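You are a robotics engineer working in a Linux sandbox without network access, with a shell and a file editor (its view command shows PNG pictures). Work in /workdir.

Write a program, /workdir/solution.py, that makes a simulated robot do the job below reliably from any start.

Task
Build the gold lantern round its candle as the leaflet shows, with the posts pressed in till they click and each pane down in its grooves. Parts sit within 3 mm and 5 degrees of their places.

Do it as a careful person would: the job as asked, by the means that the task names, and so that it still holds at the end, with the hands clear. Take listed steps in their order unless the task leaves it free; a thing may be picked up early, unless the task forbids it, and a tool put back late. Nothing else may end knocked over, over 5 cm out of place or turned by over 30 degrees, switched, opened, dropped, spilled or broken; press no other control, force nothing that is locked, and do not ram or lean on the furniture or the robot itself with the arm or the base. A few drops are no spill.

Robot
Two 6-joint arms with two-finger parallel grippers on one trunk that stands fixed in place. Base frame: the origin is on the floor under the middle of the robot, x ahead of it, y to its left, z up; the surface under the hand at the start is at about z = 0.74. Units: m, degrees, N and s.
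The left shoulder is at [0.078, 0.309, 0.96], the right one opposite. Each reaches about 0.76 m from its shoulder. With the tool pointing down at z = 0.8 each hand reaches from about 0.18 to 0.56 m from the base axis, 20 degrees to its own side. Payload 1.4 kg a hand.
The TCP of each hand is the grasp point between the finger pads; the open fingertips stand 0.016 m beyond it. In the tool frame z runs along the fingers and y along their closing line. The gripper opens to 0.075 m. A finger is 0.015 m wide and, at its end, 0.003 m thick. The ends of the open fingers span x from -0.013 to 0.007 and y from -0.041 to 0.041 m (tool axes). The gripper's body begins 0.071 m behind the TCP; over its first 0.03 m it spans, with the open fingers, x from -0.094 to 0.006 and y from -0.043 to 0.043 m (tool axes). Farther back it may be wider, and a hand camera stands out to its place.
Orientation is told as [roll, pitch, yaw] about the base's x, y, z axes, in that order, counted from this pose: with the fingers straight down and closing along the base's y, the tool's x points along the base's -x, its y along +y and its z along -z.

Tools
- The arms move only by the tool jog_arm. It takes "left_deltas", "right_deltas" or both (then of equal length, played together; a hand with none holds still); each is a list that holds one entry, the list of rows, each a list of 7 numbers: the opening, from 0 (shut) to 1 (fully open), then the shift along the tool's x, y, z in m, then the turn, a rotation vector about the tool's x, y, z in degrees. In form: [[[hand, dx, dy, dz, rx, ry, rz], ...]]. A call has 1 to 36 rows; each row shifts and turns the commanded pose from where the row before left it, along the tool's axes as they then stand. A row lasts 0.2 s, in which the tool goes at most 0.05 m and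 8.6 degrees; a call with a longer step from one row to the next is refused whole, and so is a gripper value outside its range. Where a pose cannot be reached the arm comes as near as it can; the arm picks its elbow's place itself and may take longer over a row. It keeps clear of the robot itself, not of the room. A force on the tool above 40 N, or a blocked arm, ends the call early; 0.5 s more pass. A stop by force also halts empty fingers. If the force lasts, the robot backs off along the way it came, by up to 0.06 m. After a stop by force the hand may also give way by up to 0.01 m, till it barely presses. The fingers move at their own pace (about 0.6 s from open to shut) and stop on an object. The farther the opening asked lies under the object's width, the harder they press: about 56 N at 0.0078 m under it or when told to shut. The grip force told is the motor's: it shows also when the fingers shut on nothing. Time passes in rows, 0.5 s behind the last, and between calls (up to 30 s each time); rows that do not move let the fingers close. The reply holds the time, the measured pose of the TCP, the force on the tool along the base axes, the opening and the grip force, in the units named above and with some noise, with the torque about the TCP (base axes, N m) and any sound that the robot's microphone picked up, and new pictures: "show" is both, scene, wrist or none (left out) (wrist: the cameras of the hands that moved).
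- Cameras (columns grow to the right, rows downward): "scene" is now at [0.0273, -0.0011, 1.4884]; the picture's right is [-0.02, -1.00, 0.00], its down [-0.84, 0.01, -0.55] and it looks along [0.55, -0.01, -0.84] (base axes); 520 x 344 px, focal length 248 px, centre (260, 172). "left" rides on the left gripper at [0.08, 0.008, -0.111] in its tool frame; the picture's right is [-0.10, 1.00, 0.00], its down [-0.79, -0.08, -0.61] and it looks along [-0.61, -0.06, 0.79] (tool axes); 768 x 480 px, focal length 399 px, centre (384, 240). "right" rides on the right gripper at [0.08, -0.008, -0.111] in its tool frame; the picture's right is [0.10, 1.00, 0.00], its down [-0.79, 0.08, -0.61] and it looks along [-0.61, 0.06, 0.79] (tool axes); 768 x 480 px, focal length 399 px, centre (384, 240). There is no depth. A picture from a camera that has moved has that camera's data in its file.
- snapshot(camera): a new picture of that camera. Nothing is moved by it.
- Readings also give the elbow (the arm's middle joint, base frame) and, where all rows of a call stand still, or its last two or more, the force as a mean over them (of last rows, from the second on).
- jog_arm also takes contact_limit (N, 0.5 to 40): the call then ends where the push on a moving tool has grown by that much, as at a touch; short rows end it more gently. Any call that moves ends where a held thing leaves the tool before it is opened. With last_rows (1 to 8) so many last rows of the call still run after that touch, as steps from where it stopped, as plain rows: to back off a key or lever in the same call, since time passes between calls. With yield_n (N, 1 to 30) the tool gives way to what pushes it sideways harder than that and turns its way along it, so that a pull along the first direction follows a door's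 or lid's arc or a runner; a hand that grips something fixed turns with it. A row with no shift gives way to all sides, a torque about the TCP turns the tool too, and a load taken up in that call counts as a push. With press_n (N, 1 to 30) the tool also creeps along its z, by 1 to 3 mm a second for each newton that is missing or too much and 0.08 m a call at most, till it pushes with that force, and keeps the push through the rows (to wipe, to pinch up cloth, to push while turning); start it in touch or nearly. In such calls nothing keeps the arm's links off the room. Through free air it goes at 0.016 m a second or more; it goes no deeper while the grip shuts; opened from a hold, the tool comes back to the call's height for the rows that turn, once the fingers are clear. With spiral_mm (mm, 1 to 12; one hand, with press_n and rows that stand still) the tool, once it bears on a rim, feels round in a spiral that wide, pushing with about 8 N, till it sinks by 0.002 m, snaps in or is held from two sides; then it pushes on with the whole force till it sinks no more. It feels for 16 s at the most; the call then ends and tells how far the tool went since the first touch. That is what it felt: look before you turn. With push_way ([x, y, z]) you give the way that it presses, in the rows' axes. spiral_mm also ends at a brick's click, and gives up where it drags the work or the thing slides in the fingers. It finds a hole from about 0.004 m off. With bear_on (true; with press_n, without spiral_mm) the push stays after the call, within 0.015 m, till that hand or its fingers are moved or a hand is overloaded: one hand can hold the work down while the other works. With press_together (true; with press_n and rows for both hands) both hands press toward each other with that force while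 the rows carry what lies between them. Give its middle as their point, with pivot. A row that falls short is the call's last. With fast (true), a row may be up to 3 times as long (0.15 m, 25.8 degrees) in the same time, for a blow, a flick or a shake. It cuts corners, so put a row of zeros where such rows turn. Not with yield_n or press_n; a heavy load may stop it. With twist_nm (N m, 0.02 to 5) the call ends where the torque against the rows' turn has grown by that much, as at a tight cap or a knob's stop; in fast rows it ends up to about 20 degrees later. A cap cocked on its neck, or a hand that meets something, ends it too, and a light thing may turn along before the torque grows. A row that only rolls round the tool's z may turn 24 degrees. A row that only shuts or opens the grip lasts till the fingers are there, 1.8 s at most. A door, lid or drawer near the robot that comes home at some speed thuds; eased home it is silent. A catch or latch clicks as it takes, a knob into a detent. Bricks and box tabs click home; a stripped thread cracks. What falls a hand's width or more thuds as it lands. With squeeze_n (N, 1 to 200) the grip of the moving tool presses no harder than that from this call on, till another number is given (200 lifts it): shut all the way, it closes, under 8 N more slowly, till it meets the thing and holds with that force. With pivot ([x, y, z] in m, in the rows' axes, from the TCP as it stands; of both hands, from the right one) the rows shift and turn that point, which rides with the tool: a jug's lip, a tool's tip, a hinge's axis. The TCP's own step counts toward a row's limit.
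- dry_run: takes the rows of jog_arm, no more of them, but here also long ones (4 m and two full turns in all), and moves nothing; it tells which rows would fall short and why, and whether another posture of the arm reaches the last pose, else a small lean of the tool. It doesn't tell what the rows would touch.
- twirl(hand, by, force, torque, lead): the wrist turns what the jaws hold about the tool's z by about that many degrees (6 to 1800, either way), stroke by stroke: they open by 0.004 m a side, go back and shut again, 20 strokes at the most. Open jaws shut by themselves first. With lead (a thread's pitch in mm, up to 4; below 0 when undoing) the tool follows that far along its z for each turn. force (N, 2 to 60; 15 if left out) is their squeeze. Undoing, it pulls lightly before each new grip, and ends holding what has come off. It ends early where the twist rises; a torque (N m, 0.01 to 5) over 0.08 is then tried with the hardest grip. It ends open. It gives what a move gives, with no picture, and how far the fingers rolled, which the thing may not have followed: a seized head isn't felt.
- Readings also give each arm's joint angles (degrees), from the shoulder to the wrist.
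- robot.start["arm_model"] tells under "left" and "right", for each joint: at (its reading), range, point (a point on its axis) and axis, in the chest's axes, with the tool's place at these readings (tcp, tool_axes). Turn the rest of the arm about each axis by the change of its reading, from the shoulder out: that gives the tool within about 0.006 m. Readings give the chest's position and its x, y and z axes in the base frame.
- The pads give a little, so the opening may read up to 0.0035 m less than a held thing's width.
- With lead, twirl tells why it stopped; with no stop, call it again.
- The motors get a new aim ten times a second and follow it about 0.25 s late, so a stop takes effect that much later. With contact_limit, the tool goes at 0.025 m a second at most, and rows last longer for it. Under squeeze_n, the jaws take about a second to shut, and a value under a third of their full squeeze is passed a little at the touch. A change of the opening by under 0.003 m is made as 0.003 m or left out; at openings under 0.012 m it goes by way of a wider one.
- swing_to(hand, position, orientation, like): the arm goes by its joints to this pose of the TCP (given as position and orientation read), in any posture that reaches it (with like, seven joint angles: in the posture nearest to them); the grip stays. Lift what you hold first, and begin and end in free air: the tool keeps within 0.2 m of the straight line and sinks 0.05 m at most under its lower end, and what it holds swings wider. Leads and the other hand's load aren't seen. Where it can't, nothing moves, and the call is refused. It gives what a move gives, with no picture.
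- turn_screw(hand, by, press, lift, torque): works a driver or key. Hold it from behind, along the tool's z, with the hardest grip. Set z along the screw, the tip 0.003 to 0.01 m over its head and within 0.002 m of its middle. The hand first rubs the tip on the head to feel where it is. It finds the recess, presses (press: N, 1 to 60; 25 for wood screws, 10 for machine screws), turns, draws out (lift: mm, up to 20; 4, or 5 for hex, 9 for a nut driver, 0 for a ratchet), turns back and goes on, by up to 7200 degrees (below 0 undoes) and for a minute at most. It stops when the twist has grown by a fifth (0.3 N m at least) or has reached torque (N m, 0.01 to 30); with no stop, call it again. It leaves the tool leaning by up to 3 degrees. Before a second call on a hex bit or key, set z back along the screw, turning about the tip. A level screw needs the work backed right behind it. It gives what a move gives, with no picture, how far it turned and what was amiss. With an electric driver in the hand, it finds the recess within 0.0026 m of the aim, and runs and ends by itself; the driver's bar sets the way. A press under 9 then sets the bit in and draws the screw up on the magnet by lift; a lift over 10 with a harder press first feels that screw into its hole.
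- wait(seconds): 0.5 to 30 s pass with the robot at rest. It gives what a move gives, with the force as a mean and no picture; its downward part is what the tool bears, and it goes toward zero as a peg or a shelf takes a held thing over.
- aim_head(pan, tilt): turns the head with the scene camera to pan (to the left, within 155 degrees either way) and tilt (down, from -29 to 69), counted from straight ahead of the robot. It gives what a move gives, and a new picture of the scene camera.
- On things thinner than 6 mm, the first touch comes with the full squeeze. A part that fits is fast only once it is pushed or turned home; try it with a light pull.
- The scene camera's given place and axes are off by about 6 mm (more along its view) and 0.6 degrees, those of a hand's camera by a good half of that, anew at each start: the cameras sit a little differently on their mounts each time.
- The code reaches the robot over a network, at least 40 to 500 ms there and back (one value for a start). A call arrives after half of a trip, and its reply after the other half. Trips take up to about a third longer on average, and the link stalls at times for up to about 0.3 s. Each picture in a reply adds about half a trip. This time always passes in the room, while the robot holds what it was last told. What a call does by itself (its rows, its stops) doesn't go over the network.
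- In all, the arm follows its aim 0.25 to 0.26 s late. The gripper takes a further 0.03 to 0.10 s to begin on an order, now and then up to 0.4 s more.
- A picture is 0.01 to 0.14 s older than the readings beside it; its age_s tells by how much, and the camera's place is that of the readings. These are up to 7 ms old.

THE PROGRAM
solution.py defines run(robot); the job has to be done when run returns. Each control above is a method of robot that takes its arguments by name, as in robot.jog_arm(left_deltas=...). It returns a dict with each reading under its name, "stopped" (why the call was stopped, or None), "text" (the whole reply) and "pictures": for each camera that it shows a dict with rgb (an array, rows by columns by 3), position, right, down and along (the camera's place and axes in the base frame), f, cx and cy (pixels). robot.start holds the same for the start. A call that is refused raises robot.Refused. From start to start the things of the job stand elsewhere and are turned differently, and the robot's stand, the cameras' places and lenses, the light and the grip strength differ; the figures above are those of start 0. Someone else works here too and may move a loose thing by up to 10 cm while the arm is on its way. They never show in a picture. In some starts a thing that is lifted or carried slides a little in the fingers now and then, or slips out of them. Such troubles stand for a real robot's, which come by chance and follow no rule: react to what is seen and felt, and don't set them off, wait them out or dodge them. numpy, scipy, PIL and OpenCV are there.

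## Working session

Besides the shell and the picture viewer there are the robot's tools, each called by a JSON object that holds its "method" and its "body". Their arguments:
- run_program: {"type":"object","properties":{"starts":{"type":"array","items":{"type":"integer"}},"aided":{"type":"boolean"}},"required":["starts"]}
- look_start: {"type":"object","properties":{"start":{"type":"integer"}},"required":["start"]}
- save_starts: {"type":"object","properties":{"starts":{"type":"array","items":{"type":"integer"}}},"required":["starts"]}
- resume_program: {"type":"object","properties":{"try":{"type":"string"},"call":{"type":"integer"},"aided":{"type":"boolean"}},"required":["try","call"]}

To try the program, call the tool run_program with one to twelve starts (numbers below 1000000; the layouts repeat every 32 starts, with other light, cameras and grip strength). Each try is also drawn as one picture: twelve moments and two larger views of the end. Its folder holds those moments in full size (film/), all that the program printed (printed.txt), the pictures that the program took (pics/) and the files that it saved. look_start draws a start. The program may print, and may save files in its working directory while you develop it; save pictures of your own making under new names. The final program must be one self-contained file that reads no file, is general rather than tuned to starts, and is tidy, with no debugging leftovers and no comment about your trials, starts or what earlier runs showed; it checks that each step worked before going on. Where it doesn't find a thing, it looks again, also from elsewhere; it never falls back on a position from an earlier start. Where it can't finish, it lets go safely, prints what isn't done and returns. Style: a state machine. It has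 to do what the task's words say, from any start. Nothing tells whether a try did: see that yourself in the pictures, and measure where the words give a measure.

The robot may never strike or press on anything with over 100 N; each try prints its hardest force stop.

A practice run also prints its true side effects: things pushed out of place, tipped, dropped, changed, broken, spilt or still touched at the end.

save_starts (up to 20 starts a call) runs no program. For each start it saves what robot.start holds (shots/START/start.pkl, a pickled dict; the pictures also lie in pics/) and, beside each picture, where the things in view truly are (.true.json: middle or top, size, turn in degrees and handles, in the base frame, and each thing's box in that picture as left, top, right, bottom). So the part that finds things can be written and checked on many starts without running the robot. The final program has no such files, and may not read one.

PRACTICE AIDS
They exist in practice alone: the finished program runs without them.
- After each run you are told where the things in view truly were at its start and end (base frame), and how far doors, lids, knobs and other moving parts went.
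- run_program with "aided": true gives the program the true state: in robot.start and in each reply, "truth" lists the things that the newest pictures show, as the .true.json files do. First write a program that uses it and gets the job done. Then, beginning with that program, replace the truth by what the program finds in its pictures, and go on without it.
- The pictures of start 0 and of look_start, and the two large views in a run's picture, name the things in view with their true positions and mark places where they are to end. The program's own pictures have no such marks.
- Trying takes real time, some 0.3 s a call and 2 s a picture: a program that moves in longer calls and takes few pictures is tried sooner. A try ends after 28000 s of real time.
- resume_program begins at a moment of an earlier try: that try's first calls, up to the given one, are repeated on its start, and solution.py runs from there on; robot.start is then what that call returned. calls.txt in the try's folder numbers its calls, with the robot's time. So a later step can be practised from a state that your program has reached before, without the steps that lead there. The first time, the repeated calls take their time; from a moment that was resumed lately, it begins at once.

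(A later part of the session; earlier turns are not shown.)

```bash
cd /workdir; cat src/28_belief.py src/30_vision.py src/32_search.py
```

```text
# --------------------------------------------------------------------------
# What is believed about the places of cameras, hands and things
# --------------------------------------------------------------------------
def doubt(across, up, tilt, yaw):
    """Standard deviations, in mm and degrees, of a nudge."""
    return np.array([across, across, up, tilt, tilt, yaw], float)


class Belief:
    """All estimated values, with their joint covariance."""

    def __init__(self):
        self.x, self.covariance = np.zeros(0), np.zeros((0, 0))

    def add(self, sigma):
        slots = slice(len(self.x), len(self.x) + len(sigma))
        self.x = np.pad(self.x, (0, len(sigma)))
        self.covariance = np.pad(self.covariance, (0, len(sigma)))
        self.loosen(slots, sigma)
        return slots

    def loosen(self, slots, sigma, keep=1.0):
        """Keep a part of what is known of some values, and add doubt."""
        self.x[slots] *= keep
        self.covariance[slots] *= keep
        self.covariance[:, slots] *= keep
        self.covariance[slots, slots] += np.diag(np.square(sigma))

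    def expect_small(self, slope, sigma):
        """Take it that slope @ x is zero, give or take sigma."""
        cross = self.covariance @ slope.T
        self.covariance -= cross @ np.linalg.solve(slope @ cross + sigma ** 2 * np.eye(len(slope)), cross.T)

    def save(self):
        return self.x.copy(), self.covariance.copy()

    def restore(self, saved):
        self.x, self.covariance = saved[0].copy(), saved[1].copy()


class Room:
    """The frame in which all poses are finally given."""

    def pose(self):
        return np.eye(4)

    def slope(self):
        return 0.0

    def loosen(self, sigma):
        pass


ROOM = Room()


class Node:
    """Something whose pose, relative to a parent, is estimated."""

    def __init__(self, belief, sigma, local=np.eye(4)):
        self.belief, self.slots = belief, belief.add(sigma)
        self.parent, self.local, self.pivot = ROOM, local, np.eye(4)

    def relative(self, x):
        return self.local @ self.pivot @ nudge(x) @ inv(self.pivot)

    def pose(self):
        return self.parent.pose() @ self.relative(self.belief.x[self.slots])

    def point(self):
        return self.pose()[:3, 3]

    def slope(self):
        """The twist (m, radians, about the room's origin) for a unit change of each value."""
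        x = self.belief.x[self.slots]
        above, slope = self.parent.pose(), np.zeros((6, len(self.belief.x))) + self.parent.slope()
        back = inv(above @ self.relative(x))
        for k, step in enumerate(np.eye(len(x)) * 1e-4):
            D = (above @ self.relative(x + step) @ back - np.eye(4)) * 1e4
            slope[:, self.slots.start + k] = [*D[:3, 3], D[2, 1], D[0, 2], D[1, 0]]
        return slope

    def loosen(self, sigma):
        self.belief.loosen(self.slots, sigma)


class Thing(Node):
    def __init__(self, belief, kind, shape=None):
        super().__init__(belief, np.zeros(6))
        self.kind, self.shape = kind, shape or SHAPES[kind]
        self.known, self.sigma, self.misses = False, np.zeros(6), 0

    def put(self, parent, local, sigma, pivot=np.eye(4)):
        """Begin anew from this pose. The doubt applies in the frame pivot, given in the thing's."""
        self.parent, self.local, self.sigma, self.pivot, self.known = parent, local, sigma, pivot, True
        self.belief.loosen(self.slots, sigma, keep=0.0)

    def lose(self):
        """Give it up for lost, keeping only its last pose."""
        self.put(ROOM, self.pose(), np.zeros(6))
        self.known, self.misses = False, 2

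    def placed(self):
        return self.known and (not isinstance(self.parent, Thing) or self.parent.placed())


# --------------------------------------------------------------------------
# Pictures, and fitting the edges of known shapes to them
# --------------------------------------------------------------------------
class View:
    """A picture, and the node that stands for its camera."""

    def __init__(self, picture, camera, noise=1.5):
        self.camera, self.noise = camera, noise
        self.f = float(picture["f"])
        self.centre = np.array([picture["cx"], picture["cy"]], float) - 0.5
        self.size = np.array(picture["rgb"].shape[1::-1])
        r, g, b = cv2.split(cv2.GaussianBlur(picture["rgb"].astype(np.float32), (0, 0), 0.7))
        grey = (r + g + b) / 3
        self.channels = cv2.merge([grey, 1.2 * (r - b), 1.2 * (r + b - 2 * g)])
        r, g, b = np.log(r + 12), np.log(g + 12), np.log(b + 12)
        self.tints = cv2.merge([r - b, r + b - 2 * g, np.log(grey + 12)])

    def pixels(self, points):
        """Pixels of points given in the camera's frame."""
        return points[..., :2] / np.maximum(points[..., 2:], 1e-3) * self.f + self.centre

    def rays(self, pixels):
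        """Directions, in the camera's frame, through pixels."""
        flat = (np.asarray(pixels, float) - self.centre) / self.f
        return np.concatenate([flat, np.ones_like(flat[..., :1])], -1)

    def inside(self, pixels, margin=0):
        return np.all((pixels >= margin) & (pixels <= self.size - 1 - margin), -1)


def camera_pose(picture):
    axes = np.array([picture["right"], picture["down"], picture["along"]], float).T
    return pose(Rotation.from_matrix(axes).as_matrix(), picture["position"])


def sample(image, pixels):
    """Values of an image at a two-dimensional array of pixels."""
    pixels = np.asarray(pixels, np.float32)
    return cv2.remap(image, pixels[..., 0], pixels[..., 1], cv2.INTER_LINEAR,
                     borderMode=cv2.BORDER_REPLICATE)


def first_hit(solids, eye, points, grow):
    """At what part of the way from the eye to each point it first meets a convex solid
    that is grown by a margin; 1 if it meets none."""
    first = np.ones(len(points))
    for planes in solids:
        at_eye = planes[:, :3] @ eye + planes[:, 3] - grow
        at_point = points @ planes[:, :3].T + planes[:, 3] - grow
        slope = at_point - at_eye
        cross = -at_eye / np.where(np.abs(slope) < 1e-12, 1e-12, slope)
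        enter = np.where(slope < 0, cross, 0).max(1)
        leave = np.where(slope >= 0, cross, 1).min(1)
        first = np.where((enter > 0) & (enter < np.minimum(leave, first)), enter, first)
    return first


def hidden_by(screens, eye, points):
    """Which points are hidden by screens, each a shape, its pose and a margin."""
    hidden = np.zeros(len(points), bool)
    for shape, T, margin in screens:
        back = inv(T)
        hidden[~hidden] = first_hit(shape.solids, carry(back, eye), carry(back, points[~hidden]), margin) < 1
    return hidden


def visible_edges(view, things, screens):
    """The edge samples that a view should show, no closer than three pixels:
    their points and directions in the room, and the numbers of their things."""
    camera = view.camera.pose()
    eye, back = camera[:3, 3], inv(camera)
    poses = [thing.pose() for thing in things]
    found = [np.zeros((0, 7))]
    for number, (thing, T) in enumerate(zip(things, poses)):
        own_eye = carry(inv(T), eye)
        edges = thing.shape.edges_from(own_eye)
        seen = carry(back @ T, edges[:, :3])
        edges = edges[(seen[:, 2] > 0.02) & view.inside(view.pixels(seen), 3)]
        edges = edges[first_hit(thing.shape.solids, own_eye, edges[:, :3], -0.0003) == 1]
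        found.append(np.c_[carry(T, edges[:, :3]), edges[:, 3:] @ T[:3, :3].T, np.full(len(edges), number)])
    found = np.vstack(found)
    found = found[~hidden_by(screens, eye, found[:, :3])]
    for number, (thing, T) in enumerate(zip(things, poses)):
        found = found[(found[:, 6] == number) | ~hidden_by([(thing.shape, T, -0.0002)], eye, found[:, :3])]
    cells = view.pixels(carry(back, found[:, :3])) // 3
    found = found[np.sort(np.unique(cells @ [1, 1000], return_index=True)[1])]
    return found[:, :3], found[:, 3:6], found[:, 6].astype(int)


class Samples:
    """A view's edge samples: pixels, normals, and how far each moves along its
    normal for a unit change of each estimated value."""

    def __init__(self, view, things, screens, slopes):
        points, ways, self.numbers = visible_edges(view, things, screens)
        camera = view.camera.pose()
        seen = carry(inv(camera), points)
        self.view, self.pixels = view, view.pixels(seen)
        along = view.pixels(seen + ways @ camera[:3, :3] * 1e-4) - self.pixels
        self.normals = along[:, ::-1] * [1, -1] / (np.linalg.norm(along, axis=1)[:, None] + 1e-9)
        push = np.c_[self.normals, -(self.normals * seen[:, :2]).sum(1) / seen[:, 2]] * view.f / seen[:, 2:]
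        push = push @ camera[:3, :3].T
        wrench = np.c_[push, np.cross(points, push)]
        self.slope, self.signs = -wrench @ slopes[view.camera], np.zeros(len(points))
        for number in np.unique(self.numbers):
            own, thing = self.numbers == number, things[number]
            self.slope[own] += wrench[own] @ slopes[thing]
            if thing.shape.warm:
                behind = [carry(camera, view.rays(self.pixels[own] + self.normals[own] * k) * (seen[own, 2:] + 0.3))
                          for k in (-2, 2)]
                covered = [hidden_by([(thing.shape, thing.pose(), 0)], camera[:3, 3], far) for far in behind]
                self.signs[own] = covered[0] * 1.0 - covered[1]

    def profiles(self, reach):
        """Edge strength along each normal. A sign tells that the colour gets less
        warm along the normal, as it does from gold to the background."""
        steps = np.arange(-reach - 1, reach + 2)
        track = self.pixels[:, None] + self.normals[:, None] * steps[None, :, None]
        along = self.normals[:, None, ::-1] * [1.5, -1.5]
        values = sum(sample(self.view.channels, track + along * k) for k in (-1, 0, 1)) / 3
        change = values[:, 2:] - values[:, :-2]
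        size = np.linalg.norm(change, axis=2)
        agree = -change[..., 1] / (size + 1e-6) * self.signs[:, None]
        strength = size / (cv2.blur(values[..., 0], (9, 1))[:, 1:-1] + 25)
        strength *= np.where(self.signs[:, None] != 0, np.clip(0.55 + agree, 0.15, 1.3), 1)
        return strength * self.view.inside(track[:, 1:-1], 1)


def nearest_peaks(strength, spread):
    """For each sample and each offset: the best edge nearby and its weight."""
    n, width = strength.shape
    left, mid, right = strength[:, :-2], strength[:, 1:-1], strength[:, 2:]
    is_peak = (mid > left) & (mid >= right) & (mid > 0.035)
    fine = 0.5 * (left - right) / np.minimum(left - 2 * mid + right, -1e-6)
    steps = np.arange(width) - width // 2
    places = steps[1:-1] + np.clip(fine, -0.5, 0.5)
    weights = np.where(is_peak, mid ** 2 / (mid ** 2 + 0.10 ** 2), 0)
    best = np.argsort(-weights, 1)[:, :8]
    places, weights = np.take_along_axis(places, best, 1), np.take_along_axis(weights, best, 1)
    near = weights[:, None] / (1 + ((places[:, None] - steps[None, :, None]) / spread) ** 2)
    pick = near.argmax(2)
    return np.take_along_axis(places, pick, 1), np.take_along_axis(weights, pick, 1)


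def best_step(J, strength, noise, used, tries, spreads):
    """The step, in standard deviations, that lays the samples on the strongest
    edges, tried from many random beginnings. used is the step already taken."""
    reach, size, rows = strength.shape[1] // 2, J.shape[1], np.arange(len(J))
    outer = (J[:, :, None] * J[:, None, :]).reshape(len(J), -1)
    steps = np.random.default_rng(0).normal(size=(tries, size)) - used
    steps *= np.minimum(1, 0.6 * reach / (np.sqrt(((steps @ J.T) ** 2).mean(1)) + 1e-9))[:, None]
    steps[0] = 0
    for spread in spreads:
        places, weights = nearest_peaks(strength, spread)
        for _ in range(4):
            at = steps @ J.T
            index = np.clip(np.rint(at).astype(int) + reach, 0, 2 * reach)
            aim, weight = places[rows, index], weights[rows, index]
            near = 1 / (1 + ((aim - at) / spread) ** 2)
            trust = weight * near ** 2 / noise ** 2
            H = (trust @ outer).reshape(-1, size, size) + np.eye(size)
            steps = np.linalg.solve(H, ((trust * aim) @ J - used)[..., None])[..., 0]
        scores = (weight * near).sum(1) - ((used + steps) ** 2).sum(1)
        order = np.argsort(-scores)
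        steps, best = steps[order[:len(order) // 3 + 1]], order[0]
    return steps[0], H[best], (np.abs(aim - at)[best] < 1.3) & (weight[best] > 0.2)


class Fit:
    """For each thing, which of its edge samples in view met an edge."""

    def __init__(self, met):
        self.met = met

    def count(self, thing):
        return len(self.met.get(thing, ()))

    def share(self, *things):
        met = np.concatenate([self.met.get(thing, ()) for thing in things or self.met] + [()])
        return float(met.mean()) if len(met) else 0.0


def fit_edges(belief, views, things, screens):
    """Change the belief so that the things' edges lie on those in the pictures.
    screens() gives what else hides them."""
    prior = belief.x.copy()
    values, vectors = np.linalg.eigh(belief.covariance)
    root = vectors * np.sqrt(np.maximum(values, 0))
    used = np.zeros(len(prior))
    slopes = {node: node.slope() @ root for node in things + [view.camera for view in views]}
    for stage, spreads in enumerate(((5, 3, 1.5), (2, 1.2), (1.0,))):
        groups = [Samples(view, things, screens(), slopes) for view in views]
        groups = [group for group in groups if len(group.pixels)]
        if not groups:
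            return Fit({})
        J = np.vstack([group.slope for group in groups])
        ways = np.linalg.eigh(J.T @ J)[1][:, ::-1]
        effects = np.abs(J @ ways).max(0)
        reach, tries, keep = 6, 1, effects >= min(0.03, effects.max())
        if stage == 0:
            range_px = np.percentile(np.linalg.norm(J, axis=1), 90)
            reach, tries = int(np.clip(3 * range_px + 3, 6, 60)), int(np.clip(3 * range_px ** 2, 12, 400))
            keep = effects >= min(max(0.7, np.sort(effects)[-min(18, len(effects))]), effects.max())
        ways = ways[:, keep]
        strength = np.vstack([group.profiles(reach) for group in groups])
        noise = np.concatenate([np.full(len(group.pixels), group.view.noise) for group in groups])
        step, H, met = best_step(J @ ways, strength, noise, used @ ways, tries, spreads)
        used += ways @ step
        belief.x = prior + root @ used
    learnt = root @ ways
    belief.covariance = belief.covariance - learnt @ (np.eye(len(H)) - np.linalg.inv(H)) @ learnt.T
    numbers = np.concatenate([group.numbers for group in groups])
    outlines = np.concatenate([group.signs != 0 for group in groups])
    return Fit({thing: met[(numbers == number) & (outlines | (not thing.shape.faint))]
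                for number, thing in enumerate(things)})


# --------------------------------------------------------------------------
# Searching the whole table for a thing by its colours
# --------------------------------------------------------------------------
CELL = 0.004
SEARCH_X, SEARCH_Y = np.arange(0.2, 0.83, CELL), np.arange(-0.59, 0.59, CELL)
LEANING = pose(rot(-X * 27))


def ramp(values, zero, one):
    return np.clip((values - zero) / (one - zero), 0, 1)


def colour_maps(view):
    """How much each pixel has the colour of each material, judged against the table."""
    spots = np.array([(x, y, TABLE) for x in np.arange(0.26, 0.62, 0.01) for y in np.arange(-0.4, 0.4, 0.01)])
    pixels = view.pixels(carry(inv(view.camera.pose()), spots))
    pixels = pixels[view.inside(pixels)]
    tints = sample(view.tints, pixels[None])[0] if len(pixels) > 50 else view.tints[::9, ::9].reshape(-1, 3)
    tints = tints[tints[:, 2] >= np.percentile(tints[:, 2], 90) - 0.9]
    table = np.median(tints[tints[:, 0] <= np.median(tints[:, 0])], 0)
    warm, rosy, light = cv2.split(view.tints - table)
    gold = ramp(rosy, -0.15, -0.3) * ramp(warm, 0.35, 0.6)
    pink = ramp(rosy, 0.0, 0.08) * ramp(warm, 0.12, 0.28)
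    wood = ramp(warm, 0.28, 0.42) * (1 - gold) * (1 - pink)
    cream = ramp(light, 0.15, 0.4) * ramp(warm, 0.08, 0.16) * ramp(warm, 0.5, 0.35)
    bare = ramp(np.abs(warm), 0.25, 0.15) * ramp(light, -0.9, -0.6)
    wax = ramp(light, -0.4, 0.0) * ramp(warm, 0.08, 0.16) * ramp(warm, 0.5, 0.35) * (1 - pink)
    paper = ramp(light, 0.1, 0.7) * ramp(warm, 0.5, 0.3)
    plain = ramp(light, -0.7, -0.5) * ramp(warm, -0.1, -0.05) * ramp(warm, 0.25, 0.2)
    glass = cv2.blur(ramp(rosy, 0.03, 0.09) * ramp(warm, 0.08, 0.15), (3, 3))
    bar = cv2.getStructuringElement(cv2.MORPH_ELLIPSE, (view.size[0] // 100 * 2 + 1,) * 2)
    return {"bluish": plain * np.clip((0.07 - warm) / 0.04, -1, 1), "tinted": ramp(warm, 0.15, 0.35),
            "gold": gold, "pink": pink, "wood": wood, "cream": cream, "wax": wax, "bare": bare, "paper": paper,
            "trellis": cv2.morphologyEx(glass, cv2.MORPH_CLOSE, bar)}


def colour_on_table(view, colour, xs, ys):
    spots = lattice(xs, ys, [TABLE]).reshape(len(xs), -1, 3)
    return sample(colour_maps(view)[colour], view.pixels(carry(inv(view.camera.pose()), spots)))


def table_edge(view):
    """How near the robot the table is seen to reach."""
    xs = np.arange(0.36, 0.19, -0.003)
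    bare = colour_on_table(view, "bare", xs, np.arange(-0.4, 0.4, 0.005)).mean(1)
    return xs[np.append(bare[:-1] > 0.2, False).argmin()]


def find_wall(view):
    """The wall on the left begins where the table's colour ends."""
    ys = np.arange(NEAREST_WALL, 0.7, 0.004)
    bluish = colour_on_table(view, "bluish", np.arange(0.25, 0.72, 0.01), ys).mean(0)
    return {"wall": shift(y=ys[np.cumsum(bluish).argmax()]) @ WALL_FACE}


def colour_pattern(kind):
    """Groups of points (mm) on and round a thing, each with a colour and a
    weight, which is negative where that colour should not be."""
    ball = lattice((-6, 6), (-6, 6), (58,))
    if kind == "base":
        return [("gold", 0.5, border(56, 56, 20, 28)), ("gold", 0.5, lattice((-30, 0, 30), (-30, 0, 30), (20,))),
                ("gold", -0.7, border(78, 78, 10, 30)), ("pink", -1.0, ball)]
    if kind == "roof":
        return [("gold", 0.6, border(54, 54, 12, 27)), ("pink", 0.4, ball), ("gold", -0.7, border(74, 74, 5, 30))]
    if kind == "candle":
        return [("cream", 1.0, np.vstack([round_points(11, z, 6) for z in (40, 60)])),
                ("cream", -1.0, round_points(45, 40, 16))]
    if kind == "post":
        return [("gold", 1.0, lattice((0,), (0,), range(0, 121, 12))),
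                ("gold", -0.9, lattice((-20, 20), (-20, 20), range(0, 121, 24)))]
    if kind == "pane":
        return [("pink", 1.0, lattice((-30, -10, 10, 30), (0,), range(12, 110, 19))),
                ("tinted", -0.7, lattice((-55, 55), (0,), range(0, 121, 24))),
                ("tinted", -0.3, lattice((-30, 0, 30), (0,), (-12, 130)))]
    half_x, half_y, height = {"post block": (115, 28, 20), "pane block": (55, 95, 26)}[kind]
    return [("tinted", 0.5, border(half_x - 8, half_y - 8, height, 25)),
            ("wood", 0.5, border(half_x - 8, half_y - 8, height, 25)),
            ("wood", -0.7, border(half_x + 12, half_y + 12, height / 2, 25))]


def colour_search(view, pattern, yaws, count):
    """The likeliest places on the table for a pattern: (score, x, y, yaw)."""
    maps, back, layers = colour_maps(view), inv(view.camera.pose()), {}
    pad = int(max(np.linalg.norm(points[:, :2], axis=1).max() for _, _, points in pattern) / 1000 / CELL) + 1
    rows, columns = len(SEARCH_X), len(SEARCH_Y)
    xs, ys = (axis[0] + CELL * np.arange(-pad, len(axis) + pad) for axis in (SEARCH_X, SEARCH_Y))
    grid = np.stack(np.meshgrid(xs, ys, [TABLE], indexing="ij"), -1)[:, :, 0]
    scores = np.zeros((len(yaws), rows, columns), np.float32)
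    for colour, weight, points in pattern:
        for point in points:
            key = colour, round(point[2] / 5) * 0.005
            if key not in layers:
                pixels = view.pixels(carry(back, grid + Z * key[1]))
                layers[key] = (sample(maps[colour], pixels) * view.inside(pixels)).astype(np.float32)
            for score, yaw in zip(scores, yaws):
                i, j = np.rint((rot(Z * yaw) @ point)[:2] / 1000 / CELL).astype(int) + pad
                score += layers[key][i:i + rows, j:j + columns] * (weight / len(points))
    found = []
    for _ in range(count):
        k, i, j = np.unravel_index(scores.argmax(), scores.shape)
        found.append((float(scores[k, i, j]), SEARCH_X[i], SEARCH_Y[j], yaws[k]))
        scores[:, max(i - 10, 0):i + 11, max(j - 10, 0):j + 11] = -1
    return found


def find_leaflet(view):
    """The leaflet as a fixture, if it shows."""
    def rim(half_width, low):
        points = np.vstack([lattice(range(-200, 201, 25), [0], [low]),
                            lattice((-half_width, half_width), [0], range(20, 280, 25))])
        return carry(LEANING, points)

    picture = carry(LEANING, lattice((115, 140, 165), [0], (30, 55, 80)))
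    pattern = [("paper", 1.0, rim(202, 8)), ("paper", -1.0, rim(224, -14)), ("gold", 0.3, picture)]
    return {"leaflet": standing(x, y, yaw, TABLE) @ LEANING @ shift(y=0.025)
            for score, x, y, yaw in colour_search(view, pattern, np.arange(-120, -59, 3), 1)
            if score > 0.45 and x > 0.48}
```

```bash
cd /workdir; cat src/40_arm.py src/44_route.py src/48_bench.py
```

```text
# --------------------------------------------------------------------------
# An arm: where it truly is, and how to move it
# --------------------------------------------------------------------------
FULL_OPENING = 0.075
SAG = np.array([0, 0.07, 0.03, 0.6, 0.6, 0])
STIFFNESS = np.radians([80, 80, 80, 10, 10, 10])
PLAY = doubt(0.9, 0.9, 0.3, 0.3)


class Trouble(Exception):
    """A step did not work out."""


def distance(A, B):
    """How far apart poses are, a turn counting as it would at 0.2 m."""
    cosine = ((A[..., :3, :3] * B[..., :3, :3]).sum((-1, -2)) - 1) / 2
    return np.linalg.norm(A[..., :3, 3] - B[..., :3, 3], axis=-1) + 0.2 * np.arccos(np.clip(cosine, -1, 1))


def miss(A, B):
    """How far a part is from a pose. Sideways counts most."""
    x, y, z, *turn = offset(inv(B) @ A)
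    return norm([x, y, z / 2, *np.multiply(turn, 0.6)]) / 1000


class Arm(Node):
    """The estimated values are the joints' offsets and sag, the shift and lean
    of the arm's foot, and some play at the tool that changes as the arm moves."""

    def __init__(self, robot, belief, side):
        super().__init__(belief, np.r_[1.2, 1.2, 1.2, 2.5, 2.5, 2.5, 0, 0.07, 0.1, 0.4, 0.6, 0, 8, 8, 8, 1, 1, 0, PLAY])
        self.robot, self.side = robot, side
        self.halted, self.adrift, self.clicks, self.weight = None, False, 0, 0.0
        self.handling, self.source, self.lifted = None, None, None
        self.play = slice(self.slots.stop - 6, self.slots.stop)
        self.hear(robot.start)
        self.aim, self.lead, self.asked_opening = self.read, np.eye(4), min(self.opening, FULL_OPENING)
        twist = self.slope()
        belief.expect_small((twist[:3] + np.cross(twist[3:].T, self.point()).T) * 1000, 6.0)
        picture = robot.start["pictures"][side]
        self.told_mount = inv(self.read) @ camera_pose(picture)
        self.camera = Node(belief, np.zeros(6), self.true_mount(picture))
        self.camera.parent = self

    def true_mount(self, picture):
        """The camera's place on the hand, from where it sees the fingers."""
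        belief = Belief()
        nominal = pose(self.told_mount[:3, :3], (0.0805, 0.008 * SIDES[self.side], -0.1105))
        camera = Node(belief, doubt(4, 4, 0.3, 0.3), nominal)
        fingers = Thing(belief, "fingers", gripper_shape(self.side, self.opening)[1])
        fit = fit_edges(belief, [View(picture, camera)], [fingers], list)
        return camera.pose() if fit.share() > 0.6 else nominal

    def hear(self, reply):
        R = Rotation.from_euler("xyz", reply[self.side + "_orientation"], degrees=True).as_matrix()
        self.read = pose(R, reply[self.side + "_position"]) @ DOWN
        self.opening, self.posture = reply[self.side + "_opening"], reply[self.side + "_joint angles"]

    def view(self):
        picture = self.robot.snapshot(camera=self.side)["pictures"][self.side]
        self.read = camera_pose(picture) @ inv(self.told_mount)
        self.belief.loosen(self.play, PLAY * 0.2)
        return View(picture, self.camera)

    def joints(self):
        return joint_angles(self.side, self.read)[0]

    def frames(self, q, x=None):
        """The true frames for joint readings."""
        x = self.belief.x[self.slots] if x is None else x
        bent = q + x[:6] + (SAG + x[6:12]) * weight_torques(self.side, q)
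        frames = about(arm_foot(self.side), nudge(x[12:18])) @ arm_frames(self.side, bent)
        frames[:, 6] = frames[:, 6] @ nudge(x[18:])
        return frames

    def balls(self):
        return shunned(arm_balls(self.frames(self.joints()), self.opening))

    def relative(self, x):
        key = self.read.tobytes() + x.tobytes()
        if getattr(self, "key", None) != key:
            self.key, self.tool = key, self.frames(self.joints(), x)[0, 6]
        return self.tool

    def joints_for(self, goals):
        """The joint readings at which the tool is truly at these poses."""
        q = joint_angles(self.side, goals)
        for _ in range(3):
            q = joint_angles(self.side, arm_frames(self.side, q)[:, 6] @ np.linalg.inv(self.frames(q)[:, 6]) @ goals)
        return q

    def rows(self, chain):
        return [[self.asked_opening / FULL_OPENING] + (offset(inv(a) @ b) / np.repeat([1000, 1], 3)).tolist()
                for a, b in zip(chain, chain[1:])]

    def allowed(self, aims):
        """Whether the robot would follow these commands."""
        rows = self.rows([self.aim] + list(aims)[::-(len(aims) // 36 + 1)][::-1])
        return "fall short" not in self.robot.dry_run(**{self.side + "_deltas": [rows]})["text"]

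    def send(self, aims, step=0.045):
        """Command these poses in turn, in rows no longer than step."""
        before, chain = self.joints(), [self.aim]
        for aim in aims:
            start = chain[-1]
            count = int(max(distance(start, aim) / step, norm(offset(inv(start) @ aim)[3:]) / 8.3)) + 1
            chain += [blend(start, aim, (k + 1) / count) for k in range(count)]
        rows = self.rows(chain)
        for first in range(0, len(rows), 36):
            reply = self.robot.jog_arm(**{self.side + "_deltas": [rows[first:first + 36]]})
            self.hear(reply)
            self.clicks += "snap" in reply["text"]
            self.aim = chain[min(first + 36, len(rows))]
            self.halted = reply["stopped"] or ("out of reach" if "out of reach" in reply["text"] else None)
            if self.halted:
                self.aim, self.lead, self.adrift = self.read, np.eye(4), True
                break
        keep = 0.95 * np.exp(-norm(self.joints() - before) / 40)
        self.belief.loosen(self.play, PLAY * np.sqrt(1 - keep ** 2), keep)

    def bent(self, q, thrust):
        """The posture to command so that the soft joints, at the readings q, bear the load and exert a thrust."""
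        frames = arm_frames(self.side, q)
        return q + joint_torques(self.side, frames, frames[:, 6, :3, 3], Z * self.weight + thrust) / STIFFNESS

    def aims_for(self, q, thrust=0.0):
        return arm_frames(self.side, self.bent(q, thrust))[:, 6]

    def move(self, goals, step=0.012, thrust=0.0):
        """Go straight to a true pose, or through several. The command leads by what friction has lately asked for."""
        q = self.joints_for(goals)
        if joint_room(q).min() < -5:
            raise Trouble(f"the {self.side} arm cannot reach there")
        self.send(self.lead @ self.aims_for(q, thrust), step)
        if self.halted:
            raise Trouble(f"the {self.side} arm was halted: {self.halted}")

    def steer(self, goal, step=0.008, thrust=0.0):
        """Move, and learn from the miss for the next move."""
        self.move(goal, step, thrust)
        self.lead = blend(np.eye(4), goal @ inv(self.pose()), 0.5) @ self.lead

    def settle(self, goal, tolerance, part=np.eye(4)):
        """Steer till a part, given in the tool's frame, is close enough to where it should be."""
        for _ in range(8):
            if miss(self.pose() @ part, goal @ part) < tolerance:
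                break
            self.steer(goal)

    def relax(self):
        """Stop pushing."""
        self.lead, aims = np.eye(4), self.aims_for(self.joints())
        if distance(self.aim, aims[0]) > 0.003:
            self.send(aims, 0.02)

    def anchor(self):
        """After a halt the commanded pose is only roughly known. Command the present one outright."""
        aim = self.aims_for(self.joints())[0]
        orientation = Rotation.from_matrix((aim @ DOWN)[:3, :3]).as_euler("xyz", degrees=True)
        with contextlib.suppress(self.robot.Refused):
            self.hear(self.robot.swing_to(hand=self.side, position=aim[:3, 3].tolist(),
                                          orientation=orientation.tolist(), like=self.posture))
            self.aim, self.adrift = aim, False

    def holds(self, width):
        return max(0.0015, width - 0.004) < self.opening < width + 0.002

    def grip(self, opening):
        self.asked_opening = min(opening, FULL_OPENING)
        self.send([self.aim] * 2)


# --------------------------------------------------------------------------
# Routes through free air
# --------------------------------------------------------------------------
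def way_points(side, ends, random):
    """Ever more postures to go by: none, those over and behind both ends, then random ones round the way."""
    yield ends[:0]
    lengths = np.arange(0.03, 0.17, 0.03) + random.uniform(-0.01, 0.01)
    yield joint_angles(side, [tool for T in arm_frames(side, ends)[:, 6] for k in lengths
                              for tool in (shift(z=k) @ T, T @ shift(z=-k / 2))])
    for count in (25, 60, 120):
        q = ends[0] + (ends[1] - ends[0]) * random.choice([0, 0.1, 0.3, 0.5, 0.7, 0.9, 1], (count, 1))
        scatter = random.normal(size=(count, 6)) * random.uniform(0.2, 1.2, (count, 1))
        tools = arm_frames(side, q)[:, 6]
        tools[:, :3, 3] += np.c_[scatter[:, :2], np.abs(scatter[:, 2])] * 0.07
        yield np.vstack([q + scatter * [10, 22, 22, 25, 12, 12], joint_angles(side, tools)])


def find_route(arm, goal, obstacles, opening, load, margin, random):
    """Legs that lead from the arm's posture to the goal with a margin to everything, or None.
    A leg is closely spaced joint readings and the gap at each. A load is kept low, over the table."""
    ends = np.array([arm.joints(), goal])
    frames = arm.frames(ends)
    end_balls, end_tools = arm_balls(frames, opening, load), frames[:, 6]
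    end_gaps = obstacles.gaps(end_balls) - 0.001
    extent = (np.abs(end_balls[..., :2]) + end_balls[..., 3:]).max((0, 1))
    bounds = np.maximum(extent + 0.015, (0.57, 0.56))
    nearest = min(end_tools[:, 0, 3].min() - 0.015, 0.34) if load else 0.0
    innermost, highest = min(outreach(frames).min() - 0.005, 0.1), max(end_tools[:, 2, 3].max() + 0.05, 1.15)

    def check(q):
        frames = arm.frames(q)
        rows = arm_balls(frames, opening, load)
        gaps = obstacles.gaps(rows)
        needed = np.minimum(margin, (end_gaps + 0.2 * distance(frames[:, 6, None], end_tools)).min(1))
        within = (np.abs(rows[..., :2]) + rows[..., 3:] < bounds).all((1, 2)) & (frames[:, 6, 0, 3] > nearest)
        within &= (outreach(frames) > innermost) & (frames[:, 6, 2, 3] < highest)
        return gaps, (gaps >= needed) & within

    def leg(a, b):
        q = np.linspace(a, b, int(np.abs(b - a) @ [0.6, 0.6, 0.5, 0.4, 0.4, 0.2] / 0.45) + 2)[1:]
        if check(q[::len(q) // 8 + 1])[1].all():
            gaps, free = check(q)
            return (q, gaps) if free.all() else None

    nodes, tried = ends, {}
    for extra in way_points(arm.side, ends, random):
        extra = np.vstack([ends, extra[joint_room(extra) > 1]])
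        nodes = np.vstack([nodes, extra[2:][check(extra)[1][2:]]])
        tools = arm.frames(nodes)[:, 6]
        heights = np.maximum(tools[:, 2, 3] - end_tools[:, 2, 3].min(), 0) * bool(load)
        costs = distance(tools[:, None], tools) * (1 + 4 * (heights[:, None] + heights)) + 0.03
        for (a, b), found in tried.items():
            costs[a, b] = costs[a, b] if found else 99
        for _ in range(200):
            lengths, before = dijkstra(costs, indices=0, return_predecessors=True)
            if lengths[1] > 50:
                break
            order = [1]
            while order[0]:
                order.insert(0, before[order[0]])
            for a, b in zip(order, order[1:]):
                if (a, b) not in tried:
                    tried[a, b] = leg(nodes[a], nodes[b])
                if not tried[a, b]:
                    costs[a, b] = 99
                    break
            else:
                return [tried[pair] for pair in zip(order, order[1:])]
    return None


def paced(arm, legs):
    """Poses to command, one a row: slower at corners and where the gap is small."""
    aims = [arm.aim]
    for q, gaps in legs:
        tools = arm.aims_for(q)
        left = np.minimum(distance(tools, aims[-1]), distance(tools, tools[-1]))
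        steps = np.clip(np.minimum(gaps, 0.012 + 0.7 * left), 0.008, 0.04)
        for k, T in enumerate(tools):
            ahead = tools[min(k + 1, len(tools) - 1)]
            turn = norm(rotvec(aims[-1][:3, :3].T @ ahead[:3, :3]))
            if k == len(tools) - 1 or distance(aims[-1], ahead) > steps[k] or turn > 8:
                aims.append(T)
    return aims[1:]


# --------------------------------------------------------------------------
# The bench: all things, and keeping track of them
# --------------------------------------------------------------------------
POST_HOLES = [shift(x, 0, 0.02) for x in (-0.09, -0.03, 0.03, 0.09)]
PANE_SLOTS = [shift(0, y, 0.006) for y in (-0.075, -0.025, 0.025, 0.075)]
SLIDING, SWIVELLING = np.array([1, 0, 1, 0, 0.6, 0]), np.array([0.5, 0, 0.5, 0.6, 0.6, 0.6])
SLACK = {"post": SLIDING, "pane": SLIDING, "candle": SLIDING, "roof": SWIVELLING, "base": SWIVELLING}
ALONG_SLOT = np.eye(6)[0]
PERIODS = {"base": 90, "roof": 90, "candle": 1, "post block": 180, "pane block": 180}


class Bench:
    def __init__(self, robot):
        self.robot, self.belief = robot, Belief()
        self.random, self.troubles = np.random.default_rng(1), 0
        self.left, self.right = self.arms = [Arm(robot, self.belief, side) for side in SIDES]
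        self.head = Node(self.belief, [3.5, 3.5, 7, 0.5, 0.5, 0.5])
        self.edge, self.first_clue = None, None
        self.fixtures = {"platform": PLATFORM, "wall": shift(y=NEAREST_WALL) @ WALL_FACE}
        kinds = ["base", "roof", "post block", "pane block", "candle"] + ["post"] * 4 + ["pane"] * 4
        self.things = [Thing(self.belief, kind) for kind in kinds]
        self.base, self.roof, self.post_block, self.pane_block, self.candle = self.things[:5]
        self.posts, self.panes = self.things[5:9], self.things[9:]
        for post, hole in zip(self.posts, POST_HOLES):
            post.put(self.post_block, hole, doubt(0.3, 0.2, 0.4, 0.8))
        for pane, slot in zip(self.panes, PANE_SLOTS):
            pane.put(self.pane_block, slot, [0.7, 0.4, 0.2, 0.6, 0.2, 0.4])

    def other(self, arm):
        return self.right if arm is self.left else self.left

    def whim(self, shape=None):
        """Random extra costs, so that what has led to trouble is not simply done again."""
        return self.random.uniform(0, 0.2 * min(self.troubles, 4), shape)

    def placed(self):
        return [thing for thing in self.things if thing.placed()]

    def family(self, head):
        """A thing or an arm's load, with all that rides on it."""
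        members = [head] if isinstance(head, Thing) else []
        for thing in self.things:
            if thing.parent is head and thing.known:
                members += self.family(thing)
        return members

    def support(self, head, seen, missing):
        """How many more of a family showed than failed to."""
        return sum((thing in seen) - (thing in missing) for thing in self.family(head))

    def load(self, arm):
        return [moved_balls(inv(arm.pose()) @ thing.pose(), BALLS[thing.kind]) for thing in self.family(arm)]

    def obstacles(self, arm, without=(), other_arm=True):
        """What an arm has to keep clear of. A lost thing may lie anywhere, on the lantern too."""
        things = self.clutter([*without, *self.family(arm)]).things
        obstacles = Obstacles(things, self.other(arm).balls() if other_arm else (), side=arm.side)
        if len(self.placed()) < len(self.things) and not self.family(arm):
            obstacles.floor += 0.115
            obstacles.things.append(("heap", self.base.pose()))
        return obstacles

    def clutter(self, without):
        """All but some things, as obstacles to what stands on the table."""
        things = [(thing.kind, thing.pose()) for thing in self.placed() if thing not in without]
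        return Obstacles(things + list(self.fixtures.items()), table=False)

    def on_table(self, rows):
        """Whether sets of balls lie wholly behind the table's near edge."""
        return (rows[..., 0] - rows[..., 3]).min(-1) > self.edge + 0.005

    def screens(self):
        screens = [(PLATFORM_SHAPE, PLATFORM, 0.005)]
        for arm in self.arms:
            frames = arm.frames(arm.joints())[0]
            screens.append((gripper_shape(arm.side, arm.opening)[0], frames[6], 0.001))
            screens += [(shape, frames[link], 0.0) for link, shape in LIMB_SHAPES.items()]
        return screens

    def scene_view(self, pan=0):
        self.robot.aim_head(pan=pan, tilt=52)
        picture = self.robot.snapshot(camera="scene")["pictures"]["scene"]
        self.head.local = camera_pose(picture)
        return View(picture, self.head, noise=2.0)

    def fit(self, views, things=None):
        return fit_edges(self.belief, views, self.placed() if things is None else things, self.screens)

    def judge(self, views):
        """Fit the belief to views. Gives the things that are seen where they are
        believed to be, and those that should show but do not."""
        def least(thing):
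            return 0.42 if thing.parent in self.arms else 0.55

        def poor(fit, share=least):
            return [thing for thing in fit.met if fit.count(thing) >= 25 and fit.share(thing) < share(thing)]

        saved, things = self.belief.save(), self.placed()
        fit = self.fit(views)
        suspects, missing, astray = poor(fit, lambda thing: 0.55), [], fit.share() < 0.55
        for _ in range(2 if suspects else 0):
            self.belief.restore(saved)
            for thing in suspects:
                thing.loosen(self.stray(thing) * (thing not in missing))
            for arm in self.arms:
                looking = any(view.camera is arm.camera for view in views)
                self.belief.loosen(arm.play, PLAY * 4 * (astray and looking or any(t.parent is arm for t in suspects)))
            fit = self.fit(views, [thing for thing in things if thing not in missing])
            missing += poor(fit)
            if not poor(fit):
                break
        if fit.share() < 0.5:
            self.belief.restore(saved)
            return [], missing
        return [thing for thing in fit.met if fit.count(thing) >= 20 and fit.share(thing) >= least(thing)], missing

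    @staticmethod
    def stray(thing):
        """How far a thing may have got from its place and still be fitted."""
        if thing.parent is ROOM:
            return np.maximum(thing.sigma, doubt(7, 0, 0, 5))
        return SLACK[thing.kind] * 7 if isinstance(thing.parent, Arm) else Bench.stray_in(thing.parent)

    @staticmethod
    def stray_in(holder):
        return ALONG_SLOT * 8 + 0.7 if holder.kind == "pane block" else doubt(1, 3, 1.5, 1.5)

    def look(self, *arms):
        return self.judge([arm.view() for arm in arms])

    def route(self, arm, goal):
        """Commands that take the tool to a true pose, clear of everything; None if there are none."""
        q, obstacles = arm.joints_for(goal), self.obstacles(arm)
        opening = arm.opening if self.family(arm) else max(arm.opening, arm.asked_opening)
        for margin, wary in ((0.025, 0.0), (0.014, 0.0), (0.014, 0.02), (0.007, 0.0), (0.007, 0.01)):
            obstacles.balls = self.other(arm).balls() + [0, 0, 0, wary]
            legs = find_route(arm, q[0], obstacles, opening, self.load(arm), margin, self.random)
            if legs and arm.allowed(paced(arm, legs)):
                return paced(arm, legs)
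        return None

    def travel(self, arm, *goals):
        """Go to the first of these poses that there is a way to, and tell which."""
        if arm.adrift:
            arm.anchor()
        for number, goal in enumerate(goals):
            aims = joint_room(arm.joints_for(goal)[0]) > (-5 if goal is goals[-1] else 3) and self.route(arm, goal)
            if aims:
                arm.lead = np.eye(4)
                arm.send(aims)
                if arm.halted or distance(arm.pose(), goal) > 0.03:
                    arm.adrift = True
                    raise Trouble(f"the {arm.side} arm did not get there: {arm.halted or 'it came to rest elsewhere'}")
                return number
        raise Trouble(f"the {arm.side} arm has no free way")

    def park(self, arm):
        """Take a hand aside; with a load, back to where it lifted that."""
        y = min(0.4 * SIDES[arm.side], (self.fixtures["wall"] @ inv(WALL_FACE))[1, 3] - 0.12)
        goal = arm.lifted if self.family(arm) else tool_pose((0.27, y, 1.03), 150 * (y - arm_foot(arm.side)[1]), 20)
        if distance(arm.pose(), goal) > 0.03:
            self.travel(arm, goal)

    def pattern(self, thing):
        riders = [rider for rider in self.family(thing)[1:] if rider.kind in ("post", "pane")]
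        own = 0.5 if riders else 1.0
        groups = [(colour, weight * own, points) for colour, weight, points in colour_pattern(thing.kind)]
        for rider in riders:
            colour, weight, points = colour_pattern(rider.kind)[0]
            groups.append((colour, weight * 0.5 / len(riders), carry(rider.local, points / 1000) * 1000))
        return groups

    def try_poses(self, thing, views, guesses, needed):
        """Fit a thing to views from each guess (score, parent, pose, doubt, pivot). Keeps the
        best if its score and the share of its edges that show add up to what is needed."""
        before, trials = (dict(vars(thing)), self.belief.save()), []
        for score, *guess in guesses:
            thing.put(*guess)
            fit, family = self.fit(views), self.family(thing)
            shown = fit.share(*family) * min(1, sum(map(fit.count, family)) / 15 / len(views))
            trials.append((score + shown, (dict(vars(thing)), self.belief.save())))
            self.belief.restore(before[1])
        merit, (attributes, state) = max([(needed, before)] + trials, key=lambda trial: trial[0])
        vars(thing).update(attributes)
        self.belief.restore(state)
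        return merit > needed

    def search(self, thing, view):
        """Look all over the table for a thing that stands upright. Tells whether it was found."""
        family, guesses, period = self.family(thing), [], PERIODS[thing.kind]
        yaws = yaw_of(thing.pose()) + np.arange(-period / 2, period / 2, 6)
        for score, x, y, yaw in colour_search(view, self.pattern(thing), yaws, 6):
            T = standing(x, y, yaw, TABLE)
            if score > 0.45 and self.clutter(family).gaps(moved_balls(T, BALLS[thing.kind])) > -0.012:
                guesses.append((score, ROOM, T, doubt(6, 0.1, 0.05, 4)))
        return self.try_poses(thing, [view], guesses, 1.45)
```

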